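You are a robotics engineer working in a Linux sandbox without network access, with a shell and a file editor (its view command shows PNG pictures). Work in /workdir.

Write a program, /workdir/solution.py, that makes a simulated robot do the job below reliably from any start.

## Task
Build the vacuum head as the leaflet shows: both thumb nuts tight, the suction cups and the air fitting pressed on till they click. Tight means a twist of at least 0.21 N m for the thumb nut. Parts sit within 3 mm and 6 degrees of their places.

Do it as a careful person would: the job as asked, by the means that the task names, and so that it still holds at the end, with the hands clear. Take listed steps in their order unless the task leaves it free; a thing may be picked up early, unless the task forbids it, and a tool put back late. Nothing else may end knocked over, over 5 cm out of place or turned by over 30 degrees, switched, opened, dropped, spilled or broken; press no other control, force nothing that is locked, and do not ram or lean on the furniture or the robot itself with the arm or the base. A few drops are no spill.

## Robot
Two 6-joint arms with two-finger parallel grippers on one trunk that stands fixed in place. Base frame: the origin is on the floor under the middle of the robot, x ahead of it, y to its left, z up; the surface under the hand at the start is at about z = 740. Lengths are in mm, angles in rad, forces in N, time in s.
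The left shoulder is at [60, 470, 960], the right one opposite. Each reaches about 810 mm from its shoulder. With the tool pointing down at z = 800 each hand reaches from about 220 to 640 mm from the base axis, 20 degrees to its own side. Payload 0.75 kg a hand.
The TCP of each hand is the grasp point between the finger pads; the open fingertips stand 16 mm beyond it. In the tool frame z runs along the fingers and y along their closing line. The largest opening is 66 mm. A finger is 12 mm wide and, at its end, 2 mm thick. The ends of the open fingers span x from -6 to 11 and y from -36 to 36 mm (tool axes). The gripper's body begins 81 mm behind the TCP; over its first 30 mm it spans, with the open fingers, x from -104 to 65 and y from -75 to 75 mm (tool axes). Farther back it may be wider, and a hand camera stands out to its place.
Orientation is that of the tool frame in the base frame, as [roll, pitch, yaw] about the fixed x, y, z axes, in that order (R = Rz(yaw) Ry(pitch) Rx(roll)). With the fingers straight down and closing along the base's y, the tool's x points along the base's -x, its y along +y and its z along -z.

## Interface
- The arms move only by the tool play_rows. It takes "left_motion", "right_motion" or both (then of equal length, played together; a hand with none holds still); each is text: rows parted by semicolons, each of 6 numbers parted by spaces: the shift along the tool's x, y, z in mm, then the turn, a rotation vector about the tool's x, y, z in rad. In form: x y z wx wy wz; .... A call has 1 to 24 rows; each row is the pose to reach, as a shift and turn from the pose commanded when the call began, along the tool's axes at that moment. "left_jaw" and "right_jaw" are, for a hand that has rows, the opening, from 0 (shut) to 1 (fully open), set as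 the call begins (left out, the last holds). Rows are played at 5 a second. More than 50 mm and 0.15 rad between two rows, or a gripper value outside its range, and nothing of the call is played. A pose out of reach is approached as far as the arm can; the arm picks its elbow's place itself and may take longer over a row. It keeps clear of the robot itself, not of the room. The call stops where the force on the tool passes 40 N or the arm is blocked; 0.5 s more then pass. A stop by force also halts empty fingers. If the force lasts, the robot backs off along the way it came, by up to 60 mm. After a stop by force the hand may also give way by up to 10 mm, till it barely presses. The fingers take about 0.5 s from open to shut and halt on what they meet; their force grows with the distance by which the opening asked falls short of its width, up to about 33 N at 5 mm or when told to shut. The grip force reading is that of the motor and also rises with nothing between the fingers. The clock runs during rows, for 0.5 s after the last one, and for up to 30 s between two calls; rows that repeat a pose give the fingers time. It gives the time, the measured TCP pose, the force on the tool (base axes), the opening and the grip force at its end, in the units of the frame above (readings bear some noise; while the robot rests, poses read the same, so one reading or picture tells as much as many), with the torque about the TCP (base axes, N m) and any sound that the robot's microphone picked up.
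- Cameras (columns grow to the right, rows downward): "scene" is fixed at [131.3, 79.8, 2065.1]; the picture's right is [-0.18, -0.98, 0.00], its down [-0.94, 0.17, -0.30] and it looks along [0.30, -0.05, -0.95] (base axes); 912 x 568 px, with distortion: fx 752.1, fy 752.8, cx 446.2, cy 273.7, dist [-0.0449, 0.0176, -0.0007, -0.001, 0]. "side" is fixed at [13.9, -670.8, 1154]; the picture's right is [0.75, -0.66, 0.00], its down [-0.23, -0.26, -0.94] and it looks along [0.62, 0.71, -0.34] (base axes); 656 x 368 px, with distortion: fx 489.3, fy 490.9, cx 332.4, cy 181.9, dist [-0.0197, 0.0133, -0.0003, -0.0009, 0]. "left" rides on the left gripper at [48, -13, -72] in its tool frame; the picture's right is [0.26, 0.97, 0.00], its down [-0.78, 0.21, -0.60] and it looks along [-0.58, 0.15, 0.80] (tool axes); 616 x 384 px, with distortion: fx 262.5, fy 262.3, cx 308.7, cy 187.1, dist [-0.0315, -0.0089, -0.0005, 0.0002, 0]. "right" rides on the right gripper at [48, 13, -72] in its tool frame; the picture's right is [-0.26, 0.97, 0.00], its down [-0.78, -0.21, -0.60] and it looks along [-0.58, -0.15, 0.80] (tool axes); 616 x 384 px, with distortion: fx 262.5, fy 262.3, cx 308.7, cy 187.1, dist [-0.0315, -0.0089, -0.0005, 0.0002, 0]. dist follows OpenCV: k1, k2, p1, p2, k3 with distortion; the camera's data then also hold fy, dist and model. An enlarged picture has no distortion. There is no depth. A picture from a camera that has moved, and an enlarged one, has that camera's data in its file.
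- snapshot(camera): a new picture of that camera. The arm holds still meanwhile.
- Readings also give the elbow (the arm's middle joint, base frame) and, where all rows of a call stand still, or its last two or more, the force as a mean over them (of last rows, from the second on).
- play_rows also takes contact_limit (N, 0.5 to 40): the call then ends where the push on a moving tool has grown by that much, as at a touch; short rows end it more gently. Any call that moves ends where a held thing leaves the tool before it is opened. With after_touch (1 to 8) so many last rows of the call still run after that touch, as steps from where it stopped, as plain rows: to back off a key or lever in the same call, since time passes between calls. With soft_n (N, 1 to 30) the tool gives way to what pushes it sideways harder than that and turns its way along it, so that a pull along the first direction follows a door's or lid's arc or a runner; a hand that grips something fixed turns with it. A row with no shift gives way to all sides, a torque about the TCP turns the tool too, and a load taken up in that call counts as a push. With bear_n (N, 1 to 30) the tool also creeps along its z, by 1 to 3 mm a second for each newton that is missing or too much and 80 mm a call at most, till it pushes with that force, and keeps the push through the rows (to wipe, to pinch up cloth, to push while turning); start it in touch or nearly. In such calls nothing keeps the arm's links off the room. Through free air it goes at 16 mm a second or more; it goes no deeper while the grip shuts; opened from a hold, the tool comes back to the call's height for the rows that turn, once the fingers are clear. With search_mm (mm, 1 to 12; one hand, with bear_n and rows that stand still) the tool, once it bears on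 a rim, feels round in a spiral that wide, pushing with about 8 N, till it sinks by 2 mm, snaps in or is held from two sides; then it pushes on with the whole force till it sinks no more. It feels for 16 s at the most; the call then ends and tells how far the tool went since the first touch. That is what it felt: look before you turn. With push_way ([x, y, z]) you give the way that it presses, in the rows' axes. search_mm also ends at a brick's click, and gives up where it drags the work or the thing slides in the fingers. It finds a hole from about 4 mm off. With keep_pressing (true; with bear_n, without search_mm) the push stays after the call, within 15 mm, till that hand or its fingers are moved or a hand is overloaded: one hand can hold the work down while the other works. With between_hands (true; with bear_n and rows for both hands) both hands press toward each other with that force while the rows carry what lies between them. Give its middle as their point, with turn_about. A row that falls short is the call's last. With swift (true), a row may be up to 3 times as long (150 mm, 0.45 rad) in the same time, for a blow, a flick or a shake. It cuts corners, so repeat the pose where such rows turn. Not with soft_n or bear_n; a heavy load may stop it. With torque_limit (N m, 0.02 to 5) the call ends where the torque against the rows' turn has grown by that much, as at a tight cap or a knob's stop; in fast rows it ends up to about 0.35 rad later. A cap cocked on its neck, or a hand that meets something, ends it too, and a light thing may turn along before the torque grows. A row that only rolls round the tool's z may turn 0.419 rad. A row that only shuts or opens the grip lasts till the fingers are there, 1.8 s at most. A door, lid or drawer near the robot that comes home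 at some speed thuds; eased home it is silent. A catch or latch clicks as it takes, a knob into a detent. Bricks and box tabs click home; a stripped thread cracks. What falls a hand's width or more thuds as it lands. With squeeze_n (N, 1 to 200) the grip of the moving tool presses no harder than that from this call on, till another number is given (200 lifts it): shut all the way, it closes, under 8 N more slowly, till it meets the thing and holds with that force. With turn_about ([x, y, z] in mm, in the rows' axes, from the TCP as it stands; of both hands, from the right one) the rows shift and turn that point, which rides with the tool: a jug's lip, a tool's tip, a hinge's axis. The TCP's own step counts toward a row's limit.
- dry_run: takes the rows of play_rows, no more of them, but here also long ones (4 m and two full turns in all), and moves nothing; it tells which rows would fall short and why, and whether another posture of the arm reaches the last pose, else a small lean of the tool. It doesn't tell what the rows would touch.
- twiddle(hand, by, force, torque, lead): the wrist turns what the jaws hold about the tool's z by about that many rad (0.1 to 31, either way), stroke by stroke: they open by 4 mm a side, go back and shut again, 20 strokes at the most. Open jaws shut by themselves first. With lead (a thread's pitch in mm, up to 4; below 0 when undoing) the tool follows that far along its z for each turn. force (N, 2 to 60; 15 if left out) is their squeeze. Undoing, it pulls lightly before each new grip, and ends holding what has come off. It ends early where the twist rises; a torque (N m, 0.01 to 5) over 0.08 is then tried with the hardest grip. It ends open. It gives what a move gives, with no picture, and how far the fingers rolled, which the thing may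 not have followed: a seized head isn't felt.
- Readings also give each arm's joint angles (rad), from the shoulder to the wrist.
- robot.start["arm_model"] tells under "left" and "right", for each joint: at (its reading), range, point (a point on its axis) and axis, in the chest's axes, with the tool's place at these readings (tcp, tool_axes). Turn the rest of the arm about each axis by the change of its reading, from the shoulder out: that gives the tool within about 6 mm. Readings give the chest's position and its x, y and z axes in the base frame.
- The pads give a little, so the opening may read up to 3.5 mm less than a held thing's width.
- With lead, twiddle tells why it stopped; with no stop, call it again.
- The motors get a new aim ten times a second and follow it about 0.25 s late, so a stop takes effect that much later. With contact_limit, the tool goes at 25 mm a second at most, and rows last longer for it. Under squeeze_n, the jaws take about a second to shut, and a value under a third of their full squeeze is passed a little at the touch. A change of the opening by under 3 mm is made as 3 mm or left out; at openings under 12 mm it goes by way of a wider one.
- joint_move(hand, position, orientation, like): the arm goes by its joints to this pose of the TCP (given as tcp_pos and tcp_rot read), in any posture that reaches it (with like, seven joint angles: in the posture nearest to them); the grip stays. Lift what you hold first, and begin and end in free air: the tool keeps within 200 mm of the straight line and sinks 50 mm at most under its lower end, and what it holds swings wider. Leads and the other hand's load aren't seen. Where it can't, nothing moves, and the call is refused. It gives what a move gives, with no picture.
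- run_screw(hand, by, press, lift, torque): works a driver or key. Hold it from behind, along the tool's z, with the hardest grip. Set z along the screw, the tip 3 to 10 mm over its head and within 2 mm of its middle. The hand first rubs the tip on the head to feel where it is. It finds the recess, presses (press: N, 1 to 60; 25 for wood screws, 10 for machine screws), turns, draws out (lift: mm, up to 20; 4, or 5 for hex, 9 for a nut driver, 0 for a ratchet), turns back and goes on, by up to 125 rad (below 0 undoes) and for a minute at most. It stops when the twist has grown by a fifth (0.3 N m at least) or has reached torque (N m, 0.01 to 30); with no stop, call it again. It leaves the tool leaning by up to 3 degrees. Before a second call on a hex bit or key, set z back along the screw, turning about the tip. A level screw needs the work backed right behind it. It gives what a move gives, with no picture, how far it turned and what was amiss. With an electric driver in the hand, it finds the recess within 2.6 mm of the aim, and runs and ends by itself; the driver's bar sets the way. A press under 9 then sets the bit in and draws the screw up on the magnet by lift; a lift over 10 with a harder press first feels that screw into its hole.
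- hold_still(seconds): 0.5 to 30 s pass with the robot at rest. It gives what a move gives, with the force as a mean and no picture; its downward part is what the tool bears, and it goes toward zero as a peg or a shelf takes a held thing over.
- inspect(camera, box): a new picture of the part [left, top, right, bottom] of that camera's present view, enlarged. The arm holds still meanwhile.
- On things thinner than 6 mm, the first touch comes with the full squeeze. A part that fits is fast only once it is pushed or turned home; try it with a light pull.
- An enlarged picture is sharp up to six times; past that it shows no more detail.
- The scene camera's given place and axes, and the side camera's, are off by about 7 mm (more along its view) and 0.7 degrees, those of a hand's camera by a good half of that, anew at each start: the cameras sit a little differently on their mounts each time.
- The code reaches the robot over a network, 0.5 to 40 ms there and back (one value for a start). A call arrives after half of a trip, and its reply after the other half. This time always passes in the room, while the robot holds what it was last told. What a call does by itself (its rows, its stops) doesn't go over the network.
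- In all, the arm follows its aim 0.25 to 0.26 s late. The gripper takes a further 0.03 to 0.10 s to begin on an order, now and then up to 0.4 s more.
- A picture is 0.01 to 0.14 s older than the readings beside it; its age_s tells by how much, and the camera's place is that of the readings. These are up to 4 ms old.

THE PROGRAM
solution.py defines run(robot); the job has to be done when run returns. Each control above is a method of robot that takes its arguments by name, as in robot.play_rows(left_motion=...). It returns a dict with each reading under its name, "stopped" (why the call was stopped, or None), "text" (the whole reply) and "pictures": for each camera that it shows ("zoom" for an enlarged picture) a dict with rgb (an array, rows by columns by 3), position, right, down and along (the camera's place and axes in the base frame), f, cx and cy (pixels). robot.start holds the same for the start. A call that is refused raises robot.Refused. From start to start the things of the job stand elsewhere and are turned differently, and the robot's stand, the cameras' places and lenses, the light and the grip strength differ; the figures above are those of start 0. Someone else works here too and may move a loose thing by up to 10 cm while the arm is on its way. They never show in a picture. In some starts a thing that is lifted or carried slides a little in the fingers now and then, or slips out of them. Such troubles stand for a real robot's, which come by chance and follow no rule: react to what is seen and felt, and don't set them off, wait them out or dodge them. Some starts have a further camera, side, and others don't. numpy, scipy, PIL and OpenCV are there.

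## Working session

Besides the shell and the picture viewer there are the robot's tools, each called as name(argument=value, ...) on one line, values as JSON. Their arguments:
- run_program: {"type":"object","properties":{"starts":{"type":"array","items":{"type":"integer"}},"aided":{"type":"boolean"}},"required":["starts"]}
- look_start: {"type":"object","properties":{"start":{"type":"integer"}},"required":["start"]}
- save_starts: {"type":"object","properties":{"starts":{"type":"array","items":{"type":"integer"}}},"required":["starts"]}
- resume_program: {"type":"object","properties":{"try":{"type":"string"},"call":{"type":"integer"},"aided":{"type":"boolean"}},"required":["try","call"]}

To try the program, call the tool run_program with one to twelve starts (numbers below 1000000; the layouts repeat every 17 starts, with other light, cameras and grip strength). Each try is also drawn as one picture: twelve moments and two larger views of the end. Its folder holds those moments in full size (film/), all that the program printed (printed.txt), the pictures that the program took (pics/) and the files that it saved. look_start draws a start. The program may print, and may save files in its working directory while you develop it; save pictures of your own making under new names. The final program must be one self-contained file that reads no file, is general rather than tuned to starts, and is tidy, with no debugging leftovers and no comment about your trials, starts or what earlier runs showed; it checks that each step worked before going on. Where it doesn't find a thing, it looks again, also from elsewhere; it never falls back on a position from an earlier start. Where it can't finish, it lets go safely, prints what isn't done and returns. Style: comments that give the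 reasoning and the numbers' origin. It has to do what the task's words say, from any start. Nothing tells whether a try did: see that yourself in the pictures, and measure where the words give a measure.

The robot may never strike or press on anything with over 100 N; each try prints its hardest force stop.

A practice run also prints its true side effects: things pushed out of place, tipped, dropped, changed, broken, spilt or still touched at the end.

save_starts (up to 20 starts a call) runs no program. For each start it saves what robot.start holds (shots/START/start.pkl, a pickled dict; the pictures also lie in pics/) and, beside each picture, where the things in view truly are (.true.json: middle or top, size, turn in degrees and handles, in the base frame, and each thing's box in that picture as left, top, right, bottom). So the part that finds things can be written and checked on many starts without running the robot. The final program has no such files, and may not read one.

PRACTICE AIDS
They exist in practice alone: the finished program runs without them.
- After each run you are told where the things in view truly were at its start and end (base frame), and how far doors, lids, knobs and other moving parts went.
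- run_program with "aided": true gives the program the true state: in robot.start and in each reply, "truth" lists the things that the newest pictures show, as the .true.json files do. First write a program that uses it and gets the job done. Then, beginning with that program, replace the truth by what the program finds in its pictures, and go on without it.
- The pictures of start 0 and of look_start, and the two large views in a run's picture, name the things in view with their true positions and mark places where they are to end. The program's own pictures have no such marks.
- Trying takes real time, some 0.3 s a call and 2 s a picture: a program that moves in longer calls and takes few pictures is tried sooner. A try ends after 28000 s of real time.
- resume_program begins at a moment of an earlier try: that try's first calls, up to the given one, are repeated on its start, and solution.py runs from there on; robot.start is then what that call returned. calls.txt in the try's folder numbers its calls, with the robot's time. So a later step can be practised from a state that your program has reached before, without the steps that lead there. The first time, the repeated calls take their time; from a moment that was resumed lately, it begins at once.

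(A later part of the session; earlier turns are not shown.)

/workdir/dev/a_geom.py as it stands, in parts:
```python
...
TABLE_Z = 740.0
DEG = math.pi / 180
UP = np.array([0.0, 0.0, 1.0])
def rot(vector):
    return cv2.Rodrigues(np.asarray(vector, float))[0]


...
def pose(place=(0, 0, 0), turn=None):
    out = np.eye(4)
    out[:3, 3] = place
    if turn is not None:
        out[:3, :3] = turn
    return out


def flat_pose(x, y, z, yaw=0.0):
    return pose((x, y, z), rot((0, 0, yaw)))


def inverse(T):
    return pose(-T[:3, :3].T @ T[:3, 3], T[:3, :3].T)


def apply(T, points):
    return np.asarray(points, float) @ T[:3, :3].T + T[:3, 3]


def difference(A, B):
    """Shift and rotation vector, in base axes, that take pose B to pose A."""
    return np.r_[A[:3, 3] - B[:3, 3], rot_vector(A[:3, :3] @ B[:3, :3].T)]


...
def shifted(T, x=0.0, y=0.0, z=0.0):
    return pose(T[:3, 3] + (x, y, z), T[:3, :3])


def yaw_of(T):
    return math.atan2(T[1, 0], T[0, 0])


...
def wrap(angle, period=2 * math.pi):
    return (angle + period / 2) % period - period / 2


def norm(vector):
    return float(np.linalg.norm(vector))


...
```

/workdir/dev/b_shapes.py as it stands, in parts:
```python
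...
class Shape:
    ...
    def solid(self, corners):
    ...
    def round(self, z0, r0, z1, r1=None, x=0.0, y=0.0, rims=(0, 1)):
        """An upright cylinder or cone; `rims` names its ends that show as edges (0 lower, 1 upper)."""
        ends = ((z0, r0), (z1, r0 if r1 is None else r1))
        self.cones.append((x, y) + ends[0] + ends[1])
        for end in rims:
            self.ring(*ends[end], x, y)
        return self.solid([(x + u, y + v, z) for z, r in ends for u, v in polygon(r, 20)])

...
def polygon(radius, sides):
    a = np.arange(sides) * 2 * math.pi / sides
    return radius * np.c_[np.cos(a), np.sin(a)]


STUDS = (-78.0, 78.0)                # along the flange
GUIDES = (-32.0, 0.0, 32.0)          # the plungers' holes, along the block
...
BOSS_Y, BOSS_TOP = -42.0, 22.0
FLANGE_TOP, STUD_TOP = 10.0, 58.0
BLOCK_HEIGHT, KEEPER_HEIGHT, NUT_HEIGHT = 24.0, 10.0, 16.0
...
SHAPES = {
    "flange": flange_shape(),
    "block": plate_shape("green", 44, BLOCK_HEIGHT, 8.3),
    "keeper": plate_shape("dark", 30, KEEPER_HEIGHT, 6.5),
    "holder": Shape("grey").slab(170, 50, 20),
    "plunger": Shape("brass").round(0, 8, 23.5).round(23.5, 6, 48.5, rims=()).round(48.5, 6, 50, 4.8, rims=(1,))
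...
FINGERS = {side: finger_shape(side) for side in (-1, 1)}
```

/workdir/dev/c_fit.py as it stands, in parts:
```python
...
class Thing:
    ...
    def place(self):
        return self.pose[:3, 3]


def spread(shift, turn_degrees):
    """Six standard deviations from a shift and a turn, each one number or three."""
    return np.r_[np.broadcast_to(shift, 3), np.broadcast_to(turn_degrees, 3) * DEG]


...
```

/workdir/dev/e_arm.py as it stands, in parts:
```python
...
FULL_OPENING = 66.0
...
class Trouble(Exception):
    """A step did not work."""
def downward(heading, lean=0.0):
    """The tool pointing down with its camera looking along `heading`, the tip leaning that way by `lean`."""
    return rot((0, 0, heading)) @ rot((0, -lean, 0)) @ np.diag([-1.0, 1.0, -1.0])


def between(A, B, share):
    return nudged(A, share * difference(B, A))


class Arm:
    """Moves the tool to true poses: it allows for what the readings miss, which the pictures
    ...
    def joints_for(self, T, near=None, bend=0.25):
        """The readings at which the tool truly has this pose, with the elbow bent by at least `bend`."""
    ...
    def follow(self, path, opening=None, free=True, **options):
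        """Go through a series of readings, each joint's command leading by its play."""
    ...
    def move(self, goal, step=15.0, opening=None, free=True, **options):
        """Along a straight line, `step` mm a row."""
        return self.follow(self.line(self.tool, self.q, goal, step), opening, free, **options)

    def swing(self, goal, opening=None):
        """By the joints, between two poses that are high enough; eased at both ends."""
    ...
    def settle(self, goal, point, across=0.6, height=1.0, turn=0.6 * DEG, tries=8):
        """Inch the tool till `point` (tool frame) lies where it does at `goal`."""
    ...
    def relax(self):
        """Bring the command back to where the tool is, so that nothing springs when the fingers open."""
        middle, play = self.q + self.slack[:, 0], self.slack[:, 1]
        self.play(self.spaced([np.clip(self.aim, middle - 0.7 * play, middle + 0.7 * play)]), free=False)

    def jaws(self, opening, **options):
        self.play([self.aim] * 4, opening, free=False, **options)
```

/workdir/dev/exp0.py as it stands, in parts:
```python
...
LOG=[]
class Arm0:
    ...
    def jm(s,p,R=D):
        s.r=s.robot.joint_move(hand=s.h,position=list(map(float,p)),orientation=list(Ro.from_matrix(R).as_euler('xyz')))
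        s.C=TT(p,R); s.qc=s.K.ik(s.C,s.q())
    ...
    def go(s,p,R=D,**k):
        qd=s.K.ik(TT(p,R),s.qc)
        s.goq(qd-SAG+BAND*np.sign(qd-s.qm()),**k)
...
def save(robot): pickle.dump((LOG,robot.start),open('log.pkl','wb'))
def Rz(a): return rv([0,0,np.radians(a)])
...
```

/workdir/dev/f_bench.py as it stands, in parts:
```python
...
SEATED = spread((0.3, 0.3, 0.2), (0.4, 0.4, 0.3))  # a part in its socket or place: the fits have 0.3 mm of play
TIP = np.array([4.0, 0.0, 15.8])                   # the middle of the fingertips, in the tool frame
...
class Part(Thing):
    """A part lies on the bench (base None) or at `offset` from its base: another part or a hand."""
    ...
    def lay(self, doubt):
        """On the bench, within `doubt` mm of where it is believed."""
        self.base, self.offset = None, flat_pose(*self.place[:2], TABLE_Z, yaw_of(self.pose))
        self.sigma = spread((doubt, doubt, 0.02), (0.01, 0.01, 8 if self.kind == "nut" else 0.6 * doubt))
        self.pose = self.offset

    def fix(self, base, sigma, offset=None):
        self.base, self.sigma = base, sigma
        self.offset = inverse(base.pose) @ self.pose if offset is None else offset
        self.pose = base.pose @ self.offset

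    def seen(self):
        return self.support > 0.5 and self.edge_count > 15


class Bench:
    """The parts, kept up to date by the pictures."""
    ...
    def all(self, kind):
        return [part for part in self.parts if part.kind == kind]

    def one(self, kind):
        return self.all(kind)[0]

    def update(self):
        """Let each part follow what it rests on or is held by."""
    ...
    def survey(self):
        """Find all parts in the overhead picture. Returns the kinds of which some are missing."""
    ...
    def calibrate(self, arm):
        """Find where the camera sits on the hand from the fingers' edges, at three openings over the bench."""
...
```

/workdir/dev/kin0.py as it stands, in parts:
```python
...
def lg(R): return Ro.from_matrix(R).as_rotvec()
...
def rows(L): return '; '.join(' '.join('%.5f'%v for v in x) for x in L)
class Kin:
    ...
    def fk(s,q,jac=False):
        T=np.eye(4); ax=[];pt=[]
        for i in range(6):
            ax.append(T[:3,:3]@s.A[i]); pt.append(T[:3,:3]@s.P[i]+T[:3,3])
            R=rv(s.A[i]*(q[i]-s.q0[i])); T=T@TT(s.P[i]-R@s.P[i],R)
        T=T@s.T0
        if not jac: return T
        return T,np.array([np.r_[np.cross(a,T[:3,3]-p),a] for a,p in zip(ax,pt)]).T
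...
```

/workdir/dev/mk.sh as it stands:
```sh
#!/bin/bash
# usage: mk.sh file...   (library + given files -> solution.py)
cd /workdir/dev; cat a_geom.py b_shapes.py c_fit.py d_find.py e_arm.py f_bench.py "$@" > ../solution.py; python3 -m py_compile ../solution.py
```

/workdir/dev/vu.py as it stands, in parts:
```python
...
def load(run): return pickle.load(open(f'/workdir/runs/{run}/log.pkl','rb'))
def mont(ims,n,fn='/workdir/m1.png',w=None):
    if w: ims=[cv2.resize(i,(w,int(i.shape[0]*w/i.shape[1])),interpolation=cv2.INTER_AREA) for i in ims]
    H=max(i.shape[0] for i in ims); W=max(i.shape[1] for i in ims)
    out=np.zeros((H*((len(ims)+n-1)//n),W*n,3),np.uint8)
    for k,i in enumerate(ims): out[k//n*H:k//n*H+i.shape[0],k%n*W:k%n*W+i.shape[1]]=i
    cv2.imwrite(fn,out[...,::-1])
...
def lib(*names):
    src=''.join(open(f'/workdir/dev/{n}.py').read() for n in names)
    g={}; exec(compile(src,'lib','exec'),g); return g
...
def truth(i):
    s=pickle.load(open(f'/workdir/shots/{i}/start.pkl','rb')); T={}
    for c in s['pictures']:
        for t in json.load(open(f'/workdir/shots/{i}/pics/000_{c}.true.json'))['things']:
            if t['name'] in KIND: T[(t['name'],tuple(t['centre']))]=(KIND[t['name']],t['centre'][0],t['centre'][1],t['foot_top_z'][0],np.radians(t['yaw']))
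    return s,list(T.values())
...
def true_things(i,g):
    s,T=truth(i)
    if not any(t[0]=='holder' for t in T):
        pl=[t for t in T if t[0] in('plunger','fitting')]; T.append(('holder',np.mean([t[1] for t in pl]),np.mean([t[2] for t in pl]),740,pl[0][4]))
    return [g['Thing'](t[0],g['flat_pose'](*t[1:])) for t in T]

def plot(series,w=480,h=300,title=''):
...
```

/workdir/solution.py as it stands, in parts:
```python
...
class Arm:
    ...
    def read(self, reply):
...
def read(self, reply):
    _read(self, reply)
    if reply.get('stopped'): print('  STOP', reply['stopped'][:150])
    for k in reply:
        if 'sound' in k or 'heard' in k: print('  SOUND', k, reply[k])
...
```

```bash
cd /workdir; cat > dev/g_hand.py <<'E'


# ---------------------------------------------------------------- taking and putting down

# Where the fingertips go on each kind of part (its own frame), and how wide it is there.
GRIPS = {"flange": ((0, BOSS_Y, FLANGE_TOP + 2.5), 22), "block": ((0, 0, 7), 44), "keeper": ((0, 0, 2), 30),
         "plunger": ((0, 0, 31), 12), "nut": ((0, 0, 3.5), 28), "cup": ((0, 0, 6), 22), "fitting": ((0, 0, 17), 16)}
PLATES = ("block", "keeper")
CLEAR_Z = TABLE_Z + 100  # above the finished head, which is 83 mm tall


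def skin(corners, count=7):
    """Points on the lines between all corners of a convex solid."""
    a, b = np.triu_indices(len(corners), 1)
    return np.vstack([corners[a] + (corners[b] - corners[a]) * share for share in np.linspace(0, 1, count)])


def grid(xs, ys, zs):
    return np.stack(np.meshgrid(xs, ys, zs), -1).reshape(-1, 3).astype(float)


FINGER_SKIN = {side: np.vstack([skin(FINGERS[side].solids[0][0], 9), FINGERS[side].solids[1][0]]) for side in (-1, 1)}
BODY_SKIN = np.vstack([grid(range(-104, 66, 13), range(-75, 76, 15), [-81]), grid([45, 57, 69], range(-36, 37, 12), [-58])])


def clearance(tool, opening, parts):
    """The least gap between the hand and these parts."""
    points = apply(tool, np.vstack([BODY_SKIN] + [FINGER_SKIN[side] + (0, side * opening / 2, 0) for side in (-1, 1)]))
    gap = 30.0
    for part in parts:
        local = apply(inverse(part.pose), points)
        local = local[((local > part.shape.low - gap) & (local < part.shape.high + gap)).all(1)]
        for _, planes in part.shape.solids if len(local) else ():
            gap = min(gap, (local @ planes[:, :3].T + planes[:, 3]).max(1).min())
    return gap


def bearing(arm, place):
    return math.atan2(place[1] - arm.shoulder[1], place[0] - arm.shoulder[0])


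def span(arm, place):
    return norm(place[:2] - arm.shoulder[:2])


def backed(tool, distance):
    return tool @ pose((0, 0, -distance))


def grip_pose(part, heading, lean):
    """The tool's pose on a part. A leaning fingertip has one corner lower, so it is raised by as much.
    A nut is taken on the tool's axis, about which it will be turned."""
    if part.kind in PLATES:
        heading += wrap(yaw_of(part.pose) - heading, math.pi)
    turn, tip = downward(heading, lean), TIP * (part.kind != "nut", 1, 1)
    return pose(apply(part.pose, GRIPS[part.kind][0]) + UP * 6 * math.sin(abs(lean)) - turn @ tip, turn)


class Hand:
    """What one arm does with the parts."""

    def __init__(self, arm, bench):
        self.arm, self.bench = arm, bench

    def look(self, close=False):
        return self.bench.look(self.arm, close)

    def lowest(self):
        """The height of the fingertips or of what hangs from them."""
        self.bench.update()
        return min([apply(self.arm.tool, TIP)[2]] + ([self.arm.held.place[2]] if self.arm.held else []))

    def travel(self, goal, opening=None):
        """Up, across above everything, and down."""
        arm = self.arm
        hanging = arm.tool[2, 3] - self.lowest()
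        if norm(goal[:2, 3] - arm.tool[:2, 3]) > 25 or norm(difference(goal, arm.tool)[3:]) > 0.3:
            if self.lowest() < CLEAR_Z - 5:
                arm.move(self.within_reach(shifted(arm.tool, z=CLEAR_Z - self.lowest())))
            arm.swing(self.within_reach(shifted(goal, z=max(0, CLEAR_Z + hanging - goal[2, 3]))), opening)
        arm.move(goal, opening=opening)

    def within_reach(self, tool):
        """The pose, drawn toward the shoulder if need be."""
        inward = -rot((0, 0, bearing(self.arm, tool[:3, 3])))[:, 0]
        for distance in range(0, 61, 5):
            if self.arm.joints_for(shifted(tool, *distance * inward)) is not None:
                return shifted(tool, *distance * inward)
        return tool

    def park(self):
        """Beside the bench, out of the overhead camera's way and the other arm's."""
        self.travel(pose((300, math.copysign(620, self.arm.shoulder[1]), 980), downward(0)))

    def reaches(self, tool):
        return all(self.arm.joints_for(T, bend=0.5) is not None for T in (tool, backed(tool, 50)))

    def choose_grip(self, part, leans=range(0, 41, 4)):
        """(heading, lean) of the most upright grip that is in reach and clear of the other parts."""
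        radial, opening = bearing(self.arm, part.place), min(FULL_OPENING, GRIPS[part.kind][1] + 14)
        others = [p for p in self.bench.parts if p is not part and p is not part.base]
        headings = [yaw_of(part.pose), yaw_of(part.pose) + math.pi] if part.kind in PLATES else radial + np.arange(-120, 121, 15) * DEG
        choices = []
        for heading in headings:
            for lean in leans:
                tool = grip_pose(part, heading, lean * DEG)
                if self.reaches(tool):
                    gap = clearance(tool, opening, others)
                    choices.append((lean + 0.1 * abs(wrap(heading - radial)) / DEG + 6 * max(0, 8 - gap), heading, lean * DEG))
                    break
        return min(choices)[1:] if choices else None

    def close_on(self, part, grip):
        """Go down round a part and shut the fingers on it."""
        arm, width = self.arm, GRIPS[part.kind][1]
        self.travel(backed(grip_pose(part, *grip), 70), min(FULL_OPENING, width + 16))
        if not (self.look() and part.seen()):
            raise Trouble("the %s is not where it was" % part.kind)
        above = part.shape.high[2] - GRIPS[part.kind][0][2] if part.kind != "flange" else 10
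        arm.move(backed(grip_pose(part, *grip), above + 6))
        if not (self.look() and part.seen()):
            raise Trouble("the %s is not where it was" % part.kind)
        goal = grip_pose(part, *grip)
        arm.move(backed(goal, 3), step=8)
        arm.settle(goal, TIP, across=1.0, turn=DEG)
        arm.jaws(0)
        if not width - 5 < arm.width < width + 2:
            raise Trouble("the fingers missed the %s (%.1f mm open)" % (part.kind, arm.width))

    def pick(self, part, grip):
        arm = self.arm
        self.close_on(part, grip)
        # While the part still stands, its height is known, so the picture tells exactly where it is in the hand.
        part.sigma = np.maximum(part.sigma, spread((2, 2, 0.2), (0.7, 0.7, 1.5 if part.kind in PLATES else 0.1)))
        self.look()
        self.hold(part)
        arm.move(self.within_reach(shifted(arm.tool, z=30)), step=6, free=False)
        if arm.width < GRIPS[part.kind][1] - 5:
            raise Trouble("the %s slipped out of the fingers" % part.kind)

    def hold(self, part):
        part.fix(self.bench.hands[self.arm], spread((0.7, 0.5, 0.4), (1, 1, 1 if part.kind in PLATES else 0.1)))
        self.arm.held = part

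    def let_go(self, width, rise=45):
        arm = self.arm
        arm.relax()
        arm.jaws(min(FULL_OPENING, width + 12))
        arm.held = None
        arm.move(self.within_reach(backed(arm.tool, rise)), step=8)
E
cat > dev/h_site.py <<'E'


# ---------------------------------------------------------------- the work site

BENCH_EDGE = 240.0  # x of the bench's near edge, with 1 cm to spare
UPRIGHT_REACH = 560.0  # from a shoulder: 606 mm of links, less what a wrist that reads 5 degrees off may need, and a bend


def outline(part):
    """Points round a part, seen from above."""
    if part.shape.radius < 20:
        return part.place[:2] + polygon(part.shape.radius, 12)
    return apply(part.pose, skin(part.shape.solids[0][0][::2], 12))[:, :2]


def flange_gap(site, points):
    """How far points lie from the flange's bar and disc, were it at `site`."""
    local = np.abs((points - site[:2, 3]) @ site[:2, :2])
    return np.minimum(np.linalg.norm(np.maximum(local - (96, 25), 0), axis=1), np.linalg.norm(local, axis=1) - 56)


def good_site(site, left, right, margin=0.0):
    """The right hand must stand upright over both studs to turn the nuts, the left one reach the middle."""
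    return (max(span(right, stud) for stud in apply(site, [(x, 0, 0) for x in STUDS])) < UPRIGHT_REACH + margin
            and span(left, site[:3, 3]) < UPRIGHT_REACH + 15 + margin
            and apply(site, SHAPES["flange"].solids[0][0])[:, 0].min() > BENCH_EDGE - margin / 2)


def choose_site(bench, left, right):
    """The nearest good site for the flange with room round it and on the way, and the parts that are in the way."""
    flange = bench.one("flange")
    loose = [part for part in bench.parts if part.base is None and part is not flange]
    points = np.vstack([outline(part) for part in loose])
    owner = np.concatenate([[i] * len(outline(part)) for i, part in enumerate(loose)])
    small = np.array([part.shape.radius < 20 for part in loose])
    choices = []
    for x, y, degrees in grid(range(290, 421, 10), range(-80, 81, 10), range(-90, 1, 10)):
        site = flat_pose(x, y, TABLE_Z, degrees * DEG)
        if good_site(site, left, right):
            way = np.min([flange_gap(between(flange.pose, site, share), points) for share in np.linspace(0.15, 1, 8)], 0)
            gaps = np.full(len(loose), 99.0)
            np.minimum.at(gaps, owner, way)
            blocking = gaps < 14
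            cost = (norm(site[:2, 3] - flange.place[:2]) + abs(degrees + 40) + 4 * np.maximum(0, 35 - gaps[~blocking]).sum()
                    + np.where(small, 250, 2000)[blocking].sum())
            choices.append((cost, len(choices), site, [part for part, hit in zip(loose, blocking) if hit]))
    return min(choices)[2:]
E
cat > /tmp/a.py <<'E'
import sys,time; sys.path.insert(0,'/workdir/dev')
from vu import *; G=lib('a_geom','b_shapes','c_fit','d_find','e_arm','f_bench','g_hand','h_site'); globals().update(G)
for i in range(17):
    s,T=truth(i)
    class R: start=s
    l,r=Arm(R,'left'),Arm(R,'right'); B=Bench(R,[l,r])
    B.parts=[Part(t.kind,t.pose) for t in true_things(i,G) if t.kind not in('plunger','fitting')]
    t0=time.time(); site,bl=choose_site(B,l,r); F=B.one('flange')
    print(i,F.place[:2],round(yaw_of(F.pose)/DEG),'->',site[:2,3],round(yaw_of(site)/DEG),[(p.kind,p.place[:2]) for p in bl],[np.round(np.array(Hand(a,B).choose_grip(F))/DEG) for a in(l,r)],Hand(l,B).choose_grip(B.one('keeper'),[0,4,8,12]) is not None,'%.1f'%(time.time()-t0))
E
python3 /tmp/a.py
```

```text
0 [465.  10.] -55 -> [360. -20.] -40 [] [array([-49.,   8.]), array([50.,  4.])] False 0.6
1 [552.   6.] -107 -> [360. -20.] -30 [] [array([-43.,  16.]), array([44., 24.])] True 0.4
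2 [529.  30.] -56 -> [350.   0.] -30 [] [array([-43.,  16.]), array([47., 20.])] True 0.5
3 [527.  24.] -85 -> [350.   0.] -30 [] [array([-44.,  12.]), array([47., 20.])] True 0.6
4 [532.   2.] -85 -> [350.   0.] -30 [('nut', array([343., -75.]))] [array([-45.,  16.]), array([45., 16.])] True 0.5
5 [538.  -1.] -71 -> [360. -20.] -40 [('nut', array([331., -57.]))] [array([-45.,  20.]), array([44., 16.])] True 0.5
6 [535.  -4.] -92 -> [340.   0.] -30 [] [array([-45.,  16.]), array([44., 16.])] False 0.5
7 [484.  28.] -65 -> [360. -20.] -40 [] [array([-46.,   8.]), array([50., 12.])] True 0.7
8 [524.  21.] -79 -> [360. -20.] -40 [] [array([-44.,  12.]), array([47., 16.])] True 0.6
9 [544.  -6.] -112 -> [350.   0.] -30 [] [array([-45.,  16.]), array([44., 20.])] True 0.4
10 [526.  13.] -123 -> [360. -20.] -40 [] [array([-44.,   8.]), array([46., 24.])] False 0.6
11 [525.  26.] -64 -> [360. -20.] -40 [] [array([-44.,  16.]), array([47., 16.])] True 0.5
12 [492.  12.] -79 -> [360. -20.] -40 [] [array([-47.,   8.]), array([48., 12.])] True 0.8
13 [520.  -3.] -97 -> [360. -20.] -30 [] [array([-46.,  12.]), array([45., 16.])] True 0.6
14 [519. -13.] -72 -> [360. -20.] -40 [] [array([-46.,  20.]), array([45.,  8.])] True 0.6
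15 [502. -35.] -73 -> [340. -30.] -30 [] [array([-49.,  20.]), array([45.,  4.])] True 0.3
16 [474. -13.] -76 -> [360. -20.] -40 [('nut', array([350., -68.]))] [array([-49.,  12.]), array([48.,  4.])] False 0.5
```

```bash
cd /workdir; cat > dev/i_fit.py <<'E'


# ---------------------------------------------------------------- fitting a part to the head

def offer(arm, part, seat, heading, lift):
    """The tool's pose at which the held part stands upright `lift` above `seat` (base frame)."""
    if part.kind in PLATES:
        turn = rot((0, 0, heading + wrap(yaw_of(seat) - heading, math.pi)))
        ends = np.sign(part.offset[0, 0])  # the tool's x points against its heading
        return pose(seat[:3, 3] + UP * lift, turn @ np.diag([-ends, -ends, 1])) @ inverse(part.offset)
    axis = part.offset[:3, 2]
    turn = downward(heading, math.atan2(-axis[0], -axis[2]))
    turn = rot(np.cross(turn @ axis, UP)) @ turn
    return pose(seat[:3, 3] + UP * lift - turn @ part.offset[:3, 3], turn)


class Fitter:
    """Brings the held part onto its seat on the flange. It first meets its mate `rim` above the seat."""

    def __init__(self, hand, seat, rim, heading):
        self.hand, self.arm, self.part = hand, hand.arm, hand.arm.held
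        self.flange, self.seat, self.rim, self.heading = hand.bench.one("flange"), seat, rim, heading

    def goal(self, lift):
        return offer(self.arm, self.part, self.flange.pose @ self.seat, self.heading, lift)

    def foot(self):
        return apply(self.arm.tool, self.part.offset[:3, 3])

    def lift(self):
        return self.foot()[2] - apply(self.flange.pose, self.seat[:3, 3])[2]

    def error(self):
        """What the foot lacks in x and y, and the part in its turn about the upright."""
        turn = difference(self.goal(0), self.arm.tool)[5] if self.part.kind in PLATES else 0.0
        return np.r_[(apply(self.flange.pose, self.seat[:3, 3]) - self.foot())[:2], turn]

    def line_up(self):
        self.hand.travel(self.goal(self.rim + 35))
        self.hand.look()
        self.arm.move(self.goal(self.rim + 12), step=8)
        self.hand.look()
        self.arm.move(self.goal(self.rim + 7), step=8)
        self.hand.look(close=True)

    def engage(self, depth=4.0):
        arm = self.arm
        for attempt in range(10):
            arm.settle(self.goal(self.rim + 3), self.part.offset[:3, 3], across=0.5, height=1.5, turn=0.4 * DEG)
            self.hand.look(close=True)
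            wanted = self.lift()
            while wanted > self.lift() - 6:
                error = self.error()
                print('   lift %.1f want %.1f err' % (self.lift() - self.rim, wanted - self.rim), error * (1, 1, 1 / DEG), arm.force)
                if self.lift() < self.rim - depth:
                    return True
                if norm(error[:2]) < 0.5 or self.lift() < self.rim + 0.7:
                    wanted = min(wanted, self.lift()) - 1.3
                arm.inch(np.r_[error[:2], wanted - self.lift(), error[2]], self.foot(), free=self.lift() > self.rim + 2)
            self.hand.look(close=True)
            print('  blocked at %.1f' % (self.lift() - self.rim), self.error() * (1, 1, 1 / DEG))
            arm.relax()
        return False

    def lower(self):
        arm = self.arm
        arm.move(shifted(arm.tool, z=-self.lift() - 2), step=4, free=False)
        print('   lowered', self.lift(), arm.force)
E
cat > /tmp/e.py <<'E'

_inch=Arm.inch
TR=open('trace.txt','w')
def inch(self,step,point,free=True):
    q,aim=self.q,self.aim; r=_inch(self,step,point,free)
    print('%.0f'%self.reply['clock'],self.side[0],'step',step*(1,1,1,1/DEG),'daim',((self.aim-aim)*1e3).round(1),'dq',((self.q-q)*1e3).round(1),'edge',((self.aim-self.q-self.slack[:,0])/self.slack[:,1])[:3].round(1),file=TR,flush=True); return r
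Arm.inch=inch
def run(robot):
    left,right=Arm(robot,'left'),Arm(robot,'right'); B=Bench(robot,[left,right]); L,R=Hand(left,B),Hand(right,B)
    L.park(); R.park(); print(B.survey()); F=B.one('flange')
    for H,s in((L,1),(R,-1)):
        H.arm.swing(pose((350,s*380,900),downward(0))); print(B.calibrate(H.arm))
        c=F.place[:2]+[-90,s*120]; H.arm.swing(pose((*c,920),downward(bearing(H.arm,c)))); H.look(); H.park()
    site,bl=choose_site(B,left,right)
    grips=[(H.choose_grip(F)[::-1],i) for i,H in enumerate((L,R))]; g,i=min(grips); H=(L,R)[i]; A=H.arm
    H.close_on(F,g[::-1]); H.look(); rel=inverse(F.pose)@A.tool; start=F.pose
    A.follow([A.joints_for(shifted(between(start,site,s)@rel,z=1),bend=.1) for s in np.linspace(0,1,30)],free=False)
    F.pose=A.tool@inverse(rel); print('dragged',F.place,yaw_of(F.pose)/DEG,site[:3,3],A.force,A.width); F.lay(5)
    H.let_go(22); H.look(); print(F.place,yaw_of(F.pose)/DEG)
    if H is R: R.park()
    b=B.one('block'); L.pick(b,L.choose_grip(b)); print('width',left.width)
    seat=flat_pose(0,0,FLANGE_TOP); f=Fitter(L,seat,STUD_TOP-FLANGE_TOP,bearing(left,F.place)); f.line_up()
    if not f.engage(): return
    f.lower(); L.look(); L.let_go(44); b.fix(F,SEATED,seat); L.look(); L.park()
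    for p,x in zip(B.all('plunger'),GUIDES[::-1]):
        g=R.choose_grip(p); print('grip',np.array(g)/DEG); R.pick(p,g); print('width',right.width)
        seat=flat_pose(x,0,FLANGE_TOP); f=Fitter(R,seat,BLOCK_HEIGHT,bearing(right,F.place)); f.line_up()
        if not f.engage(): return
        f.lower(); R.look(); R.let_go(12); p.fix(F,SEATED,seat); R.look()
E
dev/mk.sh g_hand.py h_site.py i_fit.py dbg.py /tmp/e.py
```

```text
(no output)
```

run_program(starts=[0], aided=true)

```text
start 0: the program crashed; ended at 176 s after 159 calls; force stops 0; side effects: ph block is still touched; picture: runs/013_start0/film.png
truly, at the start (base frame, mm): flange plate middle [465.0, 10.0, 769.0], turned -55.0 degrees; guide block middle [480.0, 269.0, 752.0], turned -81.0 degrees; keeper plate middle [614.0, 247.0, 745.0], turned -125.0 degrees; brass plunger middle [623.0, -196.0, 773.0], turned -98.0 degrees; brass plunger middle [618.0, -238.0, 773.0], turned -98.0 degrees; brass plunger middle [612.0, -279.0, 773.0], turned -98.0 degrees; suction cup middle [515.0, -176.0, 751.0], turned -82.0 degrees; suction cup middle [480.0, -262.0, 751.0], turned -75.0 degrees; suction cup middle [522.0, -337.0, 751.0], turned -108.0 degrees; thumb nut middle [443.0, -156.0, 748.0], turned -111.0 degrees; thumb nut middle [393.0, -236.0, 748.0], turned -66.0 degrees; air fitting middle [606.0, -321.0, 766.0], turned -98.0 degrees
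truly, at the end (base frame, mm): flange plate middle [381.0, -26.0, 769.0], turned -49.0 degrees; guide block middle [381.0, -25.0, 808.0], turned -49.0 degrees; keeper plate middle [614.0, 247.0, 745.0], turned -125.0 degrees; brass plunger middle [623.0, -196.0, 773.0], turned -98.0 degrees; brass plunger middle [618.0, -238.0, 773.0], turned -98.0 degrees; brass plunger middle [612.0, -279.0, 773.0], turned -98.0 degrees; suction cup middle [515.0, -176.0, 751.0], turned -82.0 degrees; suction cup middle [480.0, -262.0, 751.0], turned -75.0 degrees; suction cup middle [522.0, -337.0, 751.0], turned -108.0 degrees; thumb nut middle [443.0, -156.0, 748.0], turned -111.0 degrees; thumb nut middle [393.0, -236.0, 748.0], turned -66.0 degrees; air fitting middle [606.0, -321.0, 766.0], turned -98.0 degrees; plunger holder middle [615.0, -259.0, 750.0], turned -98.0 degrees; leaflet middle [805.0, -99.0, 873.0], turned -86.0 degrees
 0.71  0.27] [-0.1 -0.9 -2.9]
   lift 4.8 want 8.1 err [0.72 0.44 0.35] [ 1.8 -2.8 -1.3]
   lift 5.5 want 8.1 err [ 2.67 -2.09  0.35] [ 1.5 -1.3 -2.7]
   lift 6.1 want 8.1 err [0.43 0.22 0.32] [-2.2  3.7 -2.2]
   lift 7.8 want 4.8 err [-0.88  1.95  0.27] [ 1.7 -2.2 -1.9]
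   lift 5.1 want 4.8 err [ 0.18 -1.29  0.21] [ 0.4 -0.7 -1.3]
   lift 6.9 want 4.8 err [-1.35  1.57  0.29] [-1.9  3.  -1.5]
   lift 0.1 want 4.8 err [-0.03  0.14  0.26] [ 2.1 -4.1 -2.5]
   lift -1.8 want -1.2 err [ 0.53 -0.77  0.26] [-0.4 -1.  -2.3]
   lift -1.8 want -3.1 err [ 0.13 -0.09  0.26] [ 0.3 -2.8 -1.3]
   lift -1.0 want -4.4 err [ 0.65 -0.87  0.29] [-3.3  5.5 -2.2]
   lift -1.7 want -5.7 err [-0.74  1.21  0.26] [-4.3  7.4  0.8]
   lift -3.6 want -7.0 err [0.17 0.82 0.31] [-6.2  9.8  5.6]
   lift -3.1 want -8.3 err [-0.69  1.87  0.32] [-5.7  7.8  3.4]
  L18 l t=167 True corr [-0.4  0.7  0.4] [-0.   0.1  0. ] fl0.7/239 bl1.0/569 held [ 4.    0.04 26.56] [ 0.56 -0.27]
  blocked at -2.9 [-0.11  1.08  0.28]
  L19 l t=172 True corr [ 0.1  0.  -0.6] [-0.1 -0.   0. ] fl0.7/246 bl1.0/587 held [ 4.    0.04 26.55] [ 0.54 -0.27]
   lift 3.2 want 3.2 err [-0.17 -0.38  0.12] [ 1.2 -2.  -3.1]
   lift 2.9 want 1.9 err [-0.44  0.98  0.12] [-2.   2.5 -2.5]
   lift 0.1 want 1.9 err [ 0.75 -0.95  0.12] [ 1.4 -2.4 -1.8]
   lift 2.9 want -1.2 err [0.08 0.21 0.15] [-4.1  5.1 -1.6]
   lift 1.2 want -2.5 err [-1.37  2.51  0.12] [-3.8  6.6 -1.6]
   lift -2.8 want -2.5 err [-2.06  3.76  0.15] [0.4 1.5 1.5]
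   lift -4.7 want -4.1 err [ 0.65 -0.75  0.15] [ 4.8 -7.7 -3.8]
Traceback (most recent call last):
  File "solution.py", line 1241, in run
    f.lower(); L.look(); L.let_go(44); b.fix(F,SEATED,seat); L.look(); L.park()
    ~~~~~~~^^
  File "solution.py", line 1183, in lower
    arm.move(shifted(arm.tool, z=-self.lift() - 2), step=4, free=False)
    ~~~~~~~~^^^^^^^^^^^^^^^^^^^^^^^^^^^^^^^^^^^^^^^^^^^^^^^^^^^^^^^^^^^
  File "solution.py", line 729, in move
    return self.follow(self.line(self.tool, self.q, goal, step), opening, free, **options)
                       ~~~~~~~~~^^^^^^^^^^^^^^^^^^^^^^^^^^^^^^^
  File "solution.py", line 723, in line
    raise Trouble("the %s arm doesn't reach %s" % (self.side, goal[:3, 3].round()))
<run_path>.Trouble: the left arm doesn't reach [380. -32. 775.]
```

```bash
cd /workdir; d=$(ls -d runs/* | tail -1); cut -c1-200 $d/printed.txt | head -42; tail -32 $d/trace.txt; cat > dev/show.py <<'E'
import sys,glob; sys.path.insert(0,'/workdir/dev')
from vu import *
# show.py RUN n1 n2 ... : overlays of looks (n) or raw pictures (rN)
run=sys.argv[1]; d=sorted(glob.glob('/workdir/runs/*'))[-1] if run=='-' else glob.glob('/workdir/runs/'+run+'*')[0]
ims=[pickle.load(open(f'{d}/L{int(n[1:]):03d}.pkl','rb'))['rgb'] if n[0]=='r' else cv2.imread(f'{d}/L{int(n):03d}.jpg')[...,::-1] for n in sys.argv[2:]]
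mont(ims,2 if len(ims)<5 else 3)
E
python3 dev/show.py - 5 7 9 11 12 14
```

```text
[]
True
  L1 l t=29 True corr [ 1.5  1.4 -1. ] [ 2.2  1.1 -2.5] fl0.6/209 bl1.0/320 ke1.0/116 ho0.9/104 cu1.0/24 pl0.9/33 pl0.8/28 pl0.8/28 fi0.9/23 
True
  L2 r t=47 True corr [-3.   0.7 -1.2] [1.6 0.8 1.2] fl0.8/360 bl1.0/79 ke1.0/174 ho1.0/69 nu0.9/61 nu0.9/12 cu1.0/57 cu1.0/63 pl0.9/29 pl1.0/24 
  L3 r t=63 True corr [ 0.4 -1.8 -0.1] [ 0.3  0.4 -0.1] fl0.6/360 ke1.0/236 
  L4 r t=65 True corr [ 0.   0.1 -0.9] [-0. -0.  0.] fl0.6/398 ke1.0/214 
  L5 r t=69 True corr [ 0.   0.  -0.2] [ 0.1 -0.1  0. ] fl0.6/358 ke1.0/22 
dragged [372.75 -24.33 740.65] -41.82316473211115 [360. -20. 740.] [ 5.6  3.3 -0.4] 20.2
  L6 r t=81 True corr [-1.3  1.2  0.8] [-0.4 -0.2 -0. ] fl0.4/251 bl1.0/195 ke1.0/97 nu0.7/23 
[376.75 -25.81 740.  ] -40.83433096191788
  L7 l t=96 True corr [-1.1 -0.7  0.2] [ 0.1  0.2 -0.1] fl0.7/94 bl1.0/391 ke1.0/254 nu0.8/28 nu0.6/3 cu1.0/8 
  L8 l t=98 True corr [0.1 0.1 0.4] [ 0. -0.  0.] fl0.6/41 bl1.0/563 ke1.0/178 
  L9 l t=104 True corr [-0.  -0.1 -0.5] [-0.  0. -0.] bl1.0/719 ke1.0/78 
width 43.5
  L10 l t=113 True corr [ 0.9 -1.1  1.3] [-0.2 -0.1  0.2] fl0.8/87 bl0.5/316 ho0.9/93 nu0.9/22 pl0.9/33 pl0.9/34 pl0.9/39 fi1.0/32 held [ 4.09 -0.11 21.96] [-0.01  0.23]
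  L11 l t=114 True corr [ 0.1  0.  -0.3] [ 0.1 -0.   0. ] fl0.8/144 bl1.0/674 ho0.9/164 nu0.9/32 cu1.0/15 pl0.9/20 pl0.8/15 pl0.9/13 fi1.0/12 held [ 4.47 -0.41 26.26] [-0.36  0.49]
  L12 l t=116 True corr [-0.  -0.  -0.2] [-0.1  0.  -0. ] fl0.7/207 bl1.0/587 held [ 4.17 -0.02 26.59] [-0.22 -0.12]
  L13 l t=122 True corr [ 0.1  0.  -0.4] [-0.1 -0.   0. ] fl0.7/220 bl1.0/586 held [ 4.13  0.02 26.61] [-0.12 -0.23]
   lift -0.8 want -0.8 err [-0.1  -1.2  -0.44] [ 3.5 -5.9 -3.4]
   lift 2.6 want -2.1 err [-1.16 -0.16 -0.44] [-2.2  5.5 -1.5]
   lift 3.6 want -2.1 err [-1.5   2.35 -0.44] [ 0.7  0.1 -1.4]
   lift -0.9 want -2.1 err [ 0.72  0.05 -0.38] [ 0.4 -0.1 -0.8]
   lift -1.1 want -3.4 err [ 0.19  0.81 -0.38] [-1.9  3.3 -1.3]
   lift -1.1 want -4.7 err [ 0.07  0.74 -0.43] [-2.7  3.8 -0.8]
   lift -0.9 want -6.0 err [-0.27  0.64 -0.41] [-3.   5.3 -0.9]
  L14 l t=127 True corr [-0.1  0.1 -0.4] [-0.1  0.   0. ] fl0.7/223 bl1.0/555 held [ 4.11  0.04 26.63] [-0.08 -0.28]
  blocked at -1.1 [-0.32  1.34 -0.56]
  L15 l t=133 True corr [ 0.1 -0.  -0.2] [-0.1 -0.  -0. ] fl0.7/219 bl1.0/580 held [ 4.11  0.04 26.62] [-0.07 -0.27]
   lift 6.6 want 6.6 err [-1.72  1.37  0.15] [-1.   2.7 -1.4]
   lift -2.8 want 6.6 err [ 1.49 -0.34  0.35] [ 0.  -0.8 -1.5]
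   lift -1.7 want -4.1 err [ 1.28 -1.35  0.38] [-3.8  4.7 -1.6]
   lift -1.6 want -5.4 err [-0.06 -0.57  0.26] [-5.   5.9 -1.5]
   lift -2.1 want -6.7 err [-0.22  0.14  0.26] [-4.1  5.4 -0.8]
  L16 l t=137 True corr [ 0.1 -0.  -0.3] [-0.1  0.1 -0. ] fl0.8/259 bl1.0/557 held [ 4.1   0.04 26.62] [-0.05 -0.27]
  blocked at -2.2 [-0.54  1.01  0.57]
  L17 l t=144 True corr [-0.1  0.  -0. ] [-0.1  0.   0. ] fl0.8/215 bl1.0/576 held [ 4.02  0.03 26.61] [ 0.24 -0.24]
   lift 8.1 want 8.1 err [-0.87  2.21 -0.25] [-4.8  5.5 -1.9]
   lift 3.8 want 8.1 err [-0.97  0.61 -0.31] [ 0.  -1.1 -1.3]
   lift 3.1 want 8.1 err [ 1.24 -2.73 -0.37] [ 4.8 -6.3 -2.2]
   lift 8.5 want 8.1 err [ 0.02 -1.16 -0.37] [ 0.5 -0.3 -3.9]
   lift 8.6 want 8.1 err [-0.8  -0.16 -0.42] [ 4.1 -4.5 -2.2]
152 l step [ 0.23 -0.79 -1.57  0.09] daim [ 1.1  4.6 -8.5  0.   0.   0. ] dq [ -0.2   6.9 -13.1  -0.2   4.3  -1.1] edge [ 1.1  1.  -0.3]
153 l step [-0.58  0.2  -1.44  0.15] daim [0.3 2.7 0.  0.  0.  0. ] dq [ 1.5  0.4 -0.  -0.4 -4.8  0.5] edge [ 0.8  1.1 -0.3]
154 l step [-0.47  1.5  -1.22  0.21] daim [ -9.4 -26.3  13.5   0.    0.    0. ] dq [-0.1  1.5 -3.4  0.2  4.4 -0.1] edge [-0.9 -1.   1.9]
154 l step [-0.27  1.19 -1.34  0.21] daim [-1.4  0.  -1.   0.   0.   0. ] dq [-1.3  0.5  5.2  0.2 -4.7 -0.3] edge [-0.9 -1.   0.9]
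155 l step [-0.7   0.55  0.51  0.15] daim [ 9.5 -3.6  6.   0.   0.   0. ] dq [ 1.1  1.2  5.2 -0.5 -0.3  0.2] edge [ 0.6 -1.2  1. ]
156 l step [ 0.54 -0.37  2.75  0.21] daim [-8.  -1.7  0.5  0.   0.   0. ] dq [-0.9 -3.  -1.1 -0.3 10.2 -0.8] edge [-0.7 -1.1  1.2]
157 l step [ 0.88 -2.01  0.62  0.2 ] daim [  8.3   0.  -20.7   0.    0.    0. ] dq [ 0.9 -0.1 -9.7 -1.9 -3.3 -0.1] edge [ 0.7 -1.1 -0.6]
157 l step [-0.76  0.71 -2.28  0.27] daim [ 2.1 27.6 11.3  0.   0.   0. ] dq [  1.7   3.2  12.3   0.4 -11.4   0.3] edge [ 0.8  0.8 -0.3]
158 l step [0.72 0.44 3.27 0.35] daim [ -9.8 -29.2  12.9   0.    0.    0. ] dq [-0.2 -1.8  1.6  1.9 13.6 -0.3] edge [-1.  -1.1  1.4]
159 l step [ 2.67 -2.09  2.63  0.35] daim [ -2.1  28.4 -27.6   0.    0.    0. ] dq [ -0.7  -1.7   0.9  -1.  -13.7  -0.3] edge [-1.1  1.  -2.4]
160 l step [ 0.43  0.22 -1.3   0.32] daim [-0.4  2.7  6.9  0.   0.   0. ] dq [-0.4  1.4 -8.6  0.2 -1.   0.6] edge [-1.1  1.1 -0.3]
161 l step [-0.88  1.95 -3.    0.27] daim [-0.3 -0.1 14.6  0.   0.   0. ] dq [-1.3  4.1  1.1 -0.4 10.5 -0.1] edge [-0.9  0.8  1.5]
161 l step [ 0.18 -1.29 -0.28  0.21] daim [  9.8   6.1 -22.2   0.    0.    0. ] dq [ -0.1   5.5 -16.9   1.4   0.7  -1.8] edge [0.9 0.9 0.2]
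162 l step [-1.35  1.57 -2.07  0.29] daim [ 0.8  0.  12.2  0.   0.   0. ] dq [-0.1  4.9 13.3  1.9 -9.8  0.2] edge [1.1 0.7 0.3]
163 l step [-0.03  0.14 -1.3   0.26] daim [ 0.   6.8 -8.2  0.   0.   0. ] dq [ 0.2 -0.5  7.3 -0.7 -3.1  0.3] edge [ 1.   1.2 -2.1]
163 l step [ 0.53 -0.77 -1.3   0.26] daim [ 0.   2.6 -0.4  0.   0.   0. ] dq [-0.2 -0.3  0.7  0.7 -4.  -0.3] edge [ 1.1  1.5 -2.3]
164 l step [ 0.13 -0.09 -2.57  0.26] daim [0.  0.6 3.2 0.  0.  0. ] dq [  0.2   6.  -14.4  -0.3  16.1  -0.2] edge [1.  1.1 0.5]
165 l step [ 0.65 -0.87 -4.7   0.29] daim [  0.   14.  -23.3   0.    0.    0. ] dq [ -0.1  23.  -43.1  -0.   20.1   0.5] edge [1.  0.4 3.6]
166 l step [-0.74  1.21 -5.26  0.26] daim [ 0.  17.2  0.   0.   0.   0. ] dq [ 0.9 -2.1 10.4  0.2 -6.3 -0.2] edge [0.9 1.8 2. ]
166 l step [ 0.17  0.82 -4.72  0.31] daim [-10.1  -1.  -23.2   0.    0.    0. ] dq [  0.2   4.9 -11.4  -1.4   3.    0.3] edge [-1.   1.4  0.1]
167 l step [-0.69  1.87 -6.5   0.32] daim [-0.9  5.4  0.   0.   0.   0. ] dq [ 0.3 -1.2  2.9 -0.7 -9.1  0.4] edge [-1.2  1.9 -0.3]
169 l step [-0.02  1.05  5.68  0.28] daim [ -2.5 -38.6  24.8   0.    0.    0. ] dq [-0.5 -2.1 -0.2  0.2 16.3 -0.4] edge [-1.1 -1.5  2.4]
170 l step [ 1.55 -1.88  4.32  0.28] daim [ -0.3   3.8 -27.8   0.    0.    0. ] dq [ -1.1 -11.3 -22.6  -1.4  -2.3   0.9] edge [-0.9 -0.6  0.8]
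170 l step [-3.43  4.19 -9.    0.17] daim [10.3 24.8 18.8  0.   0.   0. ] dq [ -0.2   6.3  30.3   0.7 -14.5  -0.2] edge [ 1.   0.8 -0.3]
171 l step [-0.65 -0.07  3.8   0.17] daim [  1.1 -31.8  15.8   0.    0.    0. ] dq [ 1.4 -1.8  1.7 -0.3  8.7  0.5] edge [ 0.9 -1.2  1.7]
172 l step [ 1.12 -1.44  3.19  0.23] daim [  0.    0.7 -20.3   0.    0.    0. ] dq [-0.1 -8.8  4.1 -0.8 -4.7 -1.1] edge [ 0.9 -0.7 -1.9]
173 l step [-0.17 -0.38 -1.3   0.12] daim [ 0.9 23.7  2.1  0.   0.   0. ] dq [ 0.1 -0.1  1.1  1.9 -6.8 -0. ] edge [ 1.   1.  -1.5]
173 l step [-0.44  0.98 -1.01  0.12] daim [ 0.   0.  18.3  0.   0.   0. ] dq [-0.1  3.1  3.3  0.1  4.1 -0. ] edge [1.  0.9 0.9]
174 l step [ 0.75 -0.95 -1.3   0.12] daim [  0.    8.8 -19.6   0.    0.    0. ] dq [  0.2   4.1 -17.7  -0.4  10.6  -0.2] edge [1.  1.2 0.6]
175 l step [ 0.08  0.21 -5.44  0.15] daim [  0.   10.5 -18.1   0.    0.    0. ] dq [ -0.3  22.  -38.    0.7  13.4   0.3] edge [1.  0.6 2. ]
176 l step [-1.37  2.51 -3.77  0.12] daim [0.  5.9 3.8 0.  0.  0. ] dq [  0.4  -0.4  14.   -0.6 -21.1  -0.2] edge [1.  1.1 0.3]
176 l step [-2.06  3.76 -1.3   0.15] daim [-10.  -34.7  28.    0.    0.    0. ] dq [ -0.1 -12.6  31.8  -0.4  -2.5   0. ] edge [-0.8 -0.5 -0.3]
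```

View /workdir/m1.png

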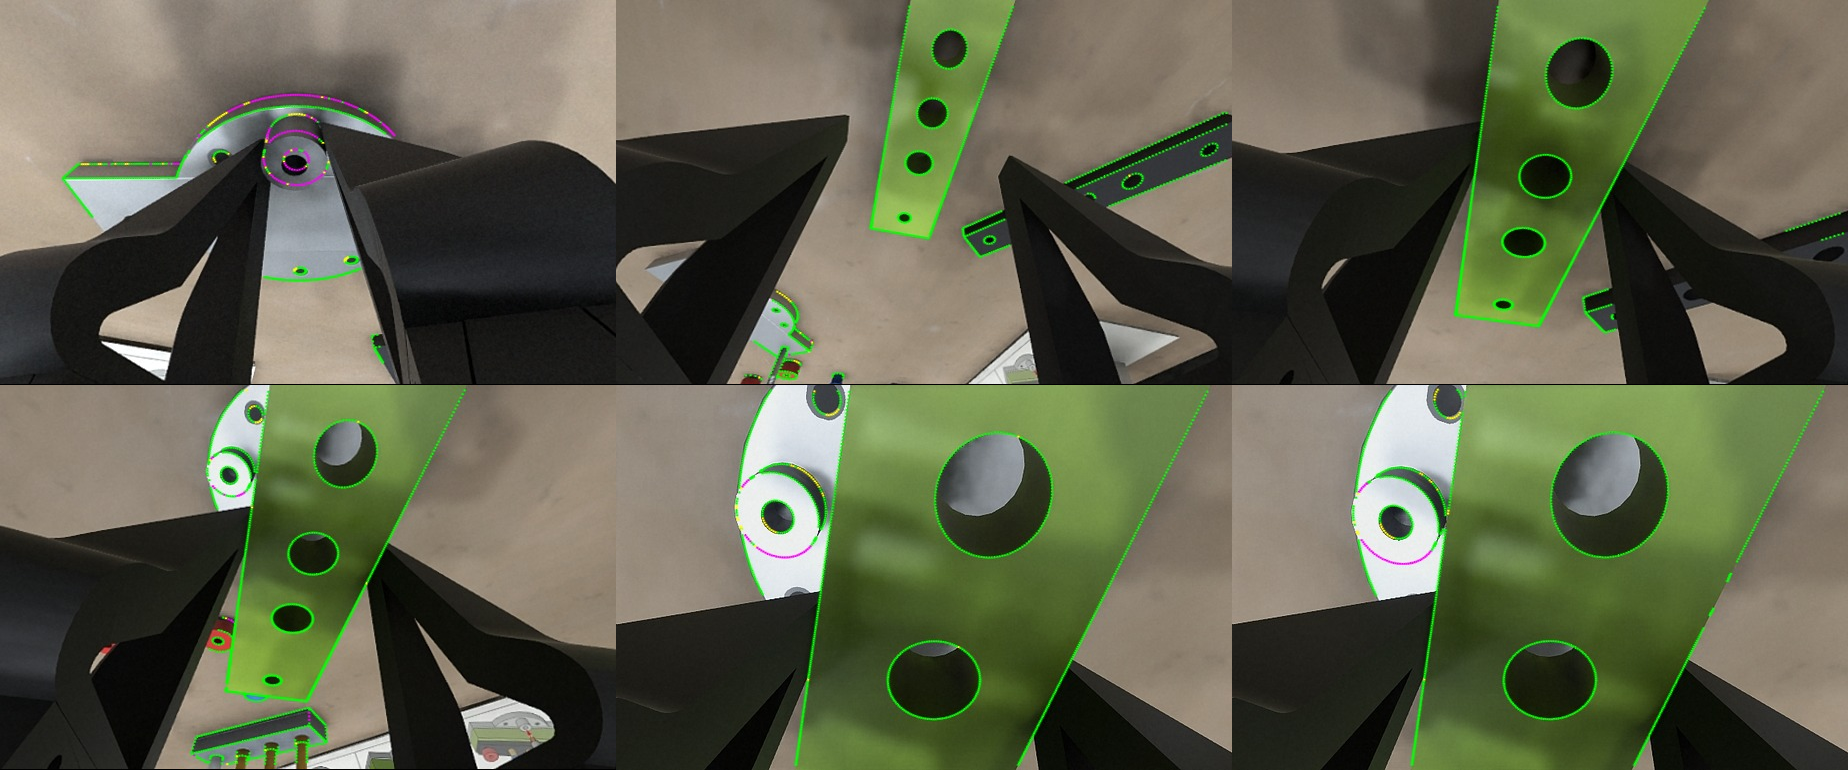

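```bash
cd /workdir; cat > /tmp/e.py <<'E'
def run(robot):
    L=Arm0(robot,'left'); A=Arm0(robot,'right')
    L.jm([300,620,980]); A.jm([300,-300,950])
    E=np.eye(6)
    for k,wig in enumerate(([],[E[5]*.03,0*E[5]],[E[5]*.03,-E[5]*.03,E[5]*.03,-E[5]*.03],[E[5]*.012,-E[5]*.012,E[5]*.012,-E[5]*.012],[-E[1]*.012,0*E[1],-E[1]*.012],[E[5]*.03,-E[5]*.03]*5)):
        R=Rz(60)@D
        A.go([310,-40,900],R); A.go([340,10,850],R,hold=3)
        qc=A.qc.copy()
        for i in range(44):
            qc=qc+(np.array([0,.002,.0015*(1 if i<12 else -1.5),0,0,0]) if i<30 else .001*E[4])
            X=[np.linalg.inv(A.C)@A.K.fk(qc+w) for w in wig+[0]]
            A.r=robot.play_rows(right_motion=rows([np.r_[x[:3,3],lg(x[:3,:3])] for x in X])); A.qc=qc; A.C=A.K.fk(qc)
            LOG.append(dict(tag='k%d'%k,h='right',qc=qc.copy(),r=dict(A.r)))
    save(robot)
E
cat dev/kin0.py dev/exp0.py /tmp/e.py > solution.py
cat > /tmp/a.py <<'E'
import sys,glob; sys.path.insert(0,'/workdir/dev')
from vu import *; exec(open('/workdir/dev/kin0.py').read())
L,st=load(sorted(glob.glob('runs/*'))[-1][5:]); K=Kin(st,'right'); ims=[]
for k in range(6):
    R=[l for l in L if l['tag']=='k%d'%k]
    qm=np.array([np.array(l['r']['right_joint angles'])[[0,1,3,4,5,6]] for l in R]); qc=np.array([l['qc'] for l in R])
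    ims.append(plot([(np.arange(len(R)),(qm[:,j]-qc[:,j])*1e3) for j in range(6)],title=str(k)))
    print(k,np.diff(qm,axis=0).std(0)*1e3,(qm-qc).mean(0)*1e3)
mont(ims,3)
E
```

```text
(no output)
```

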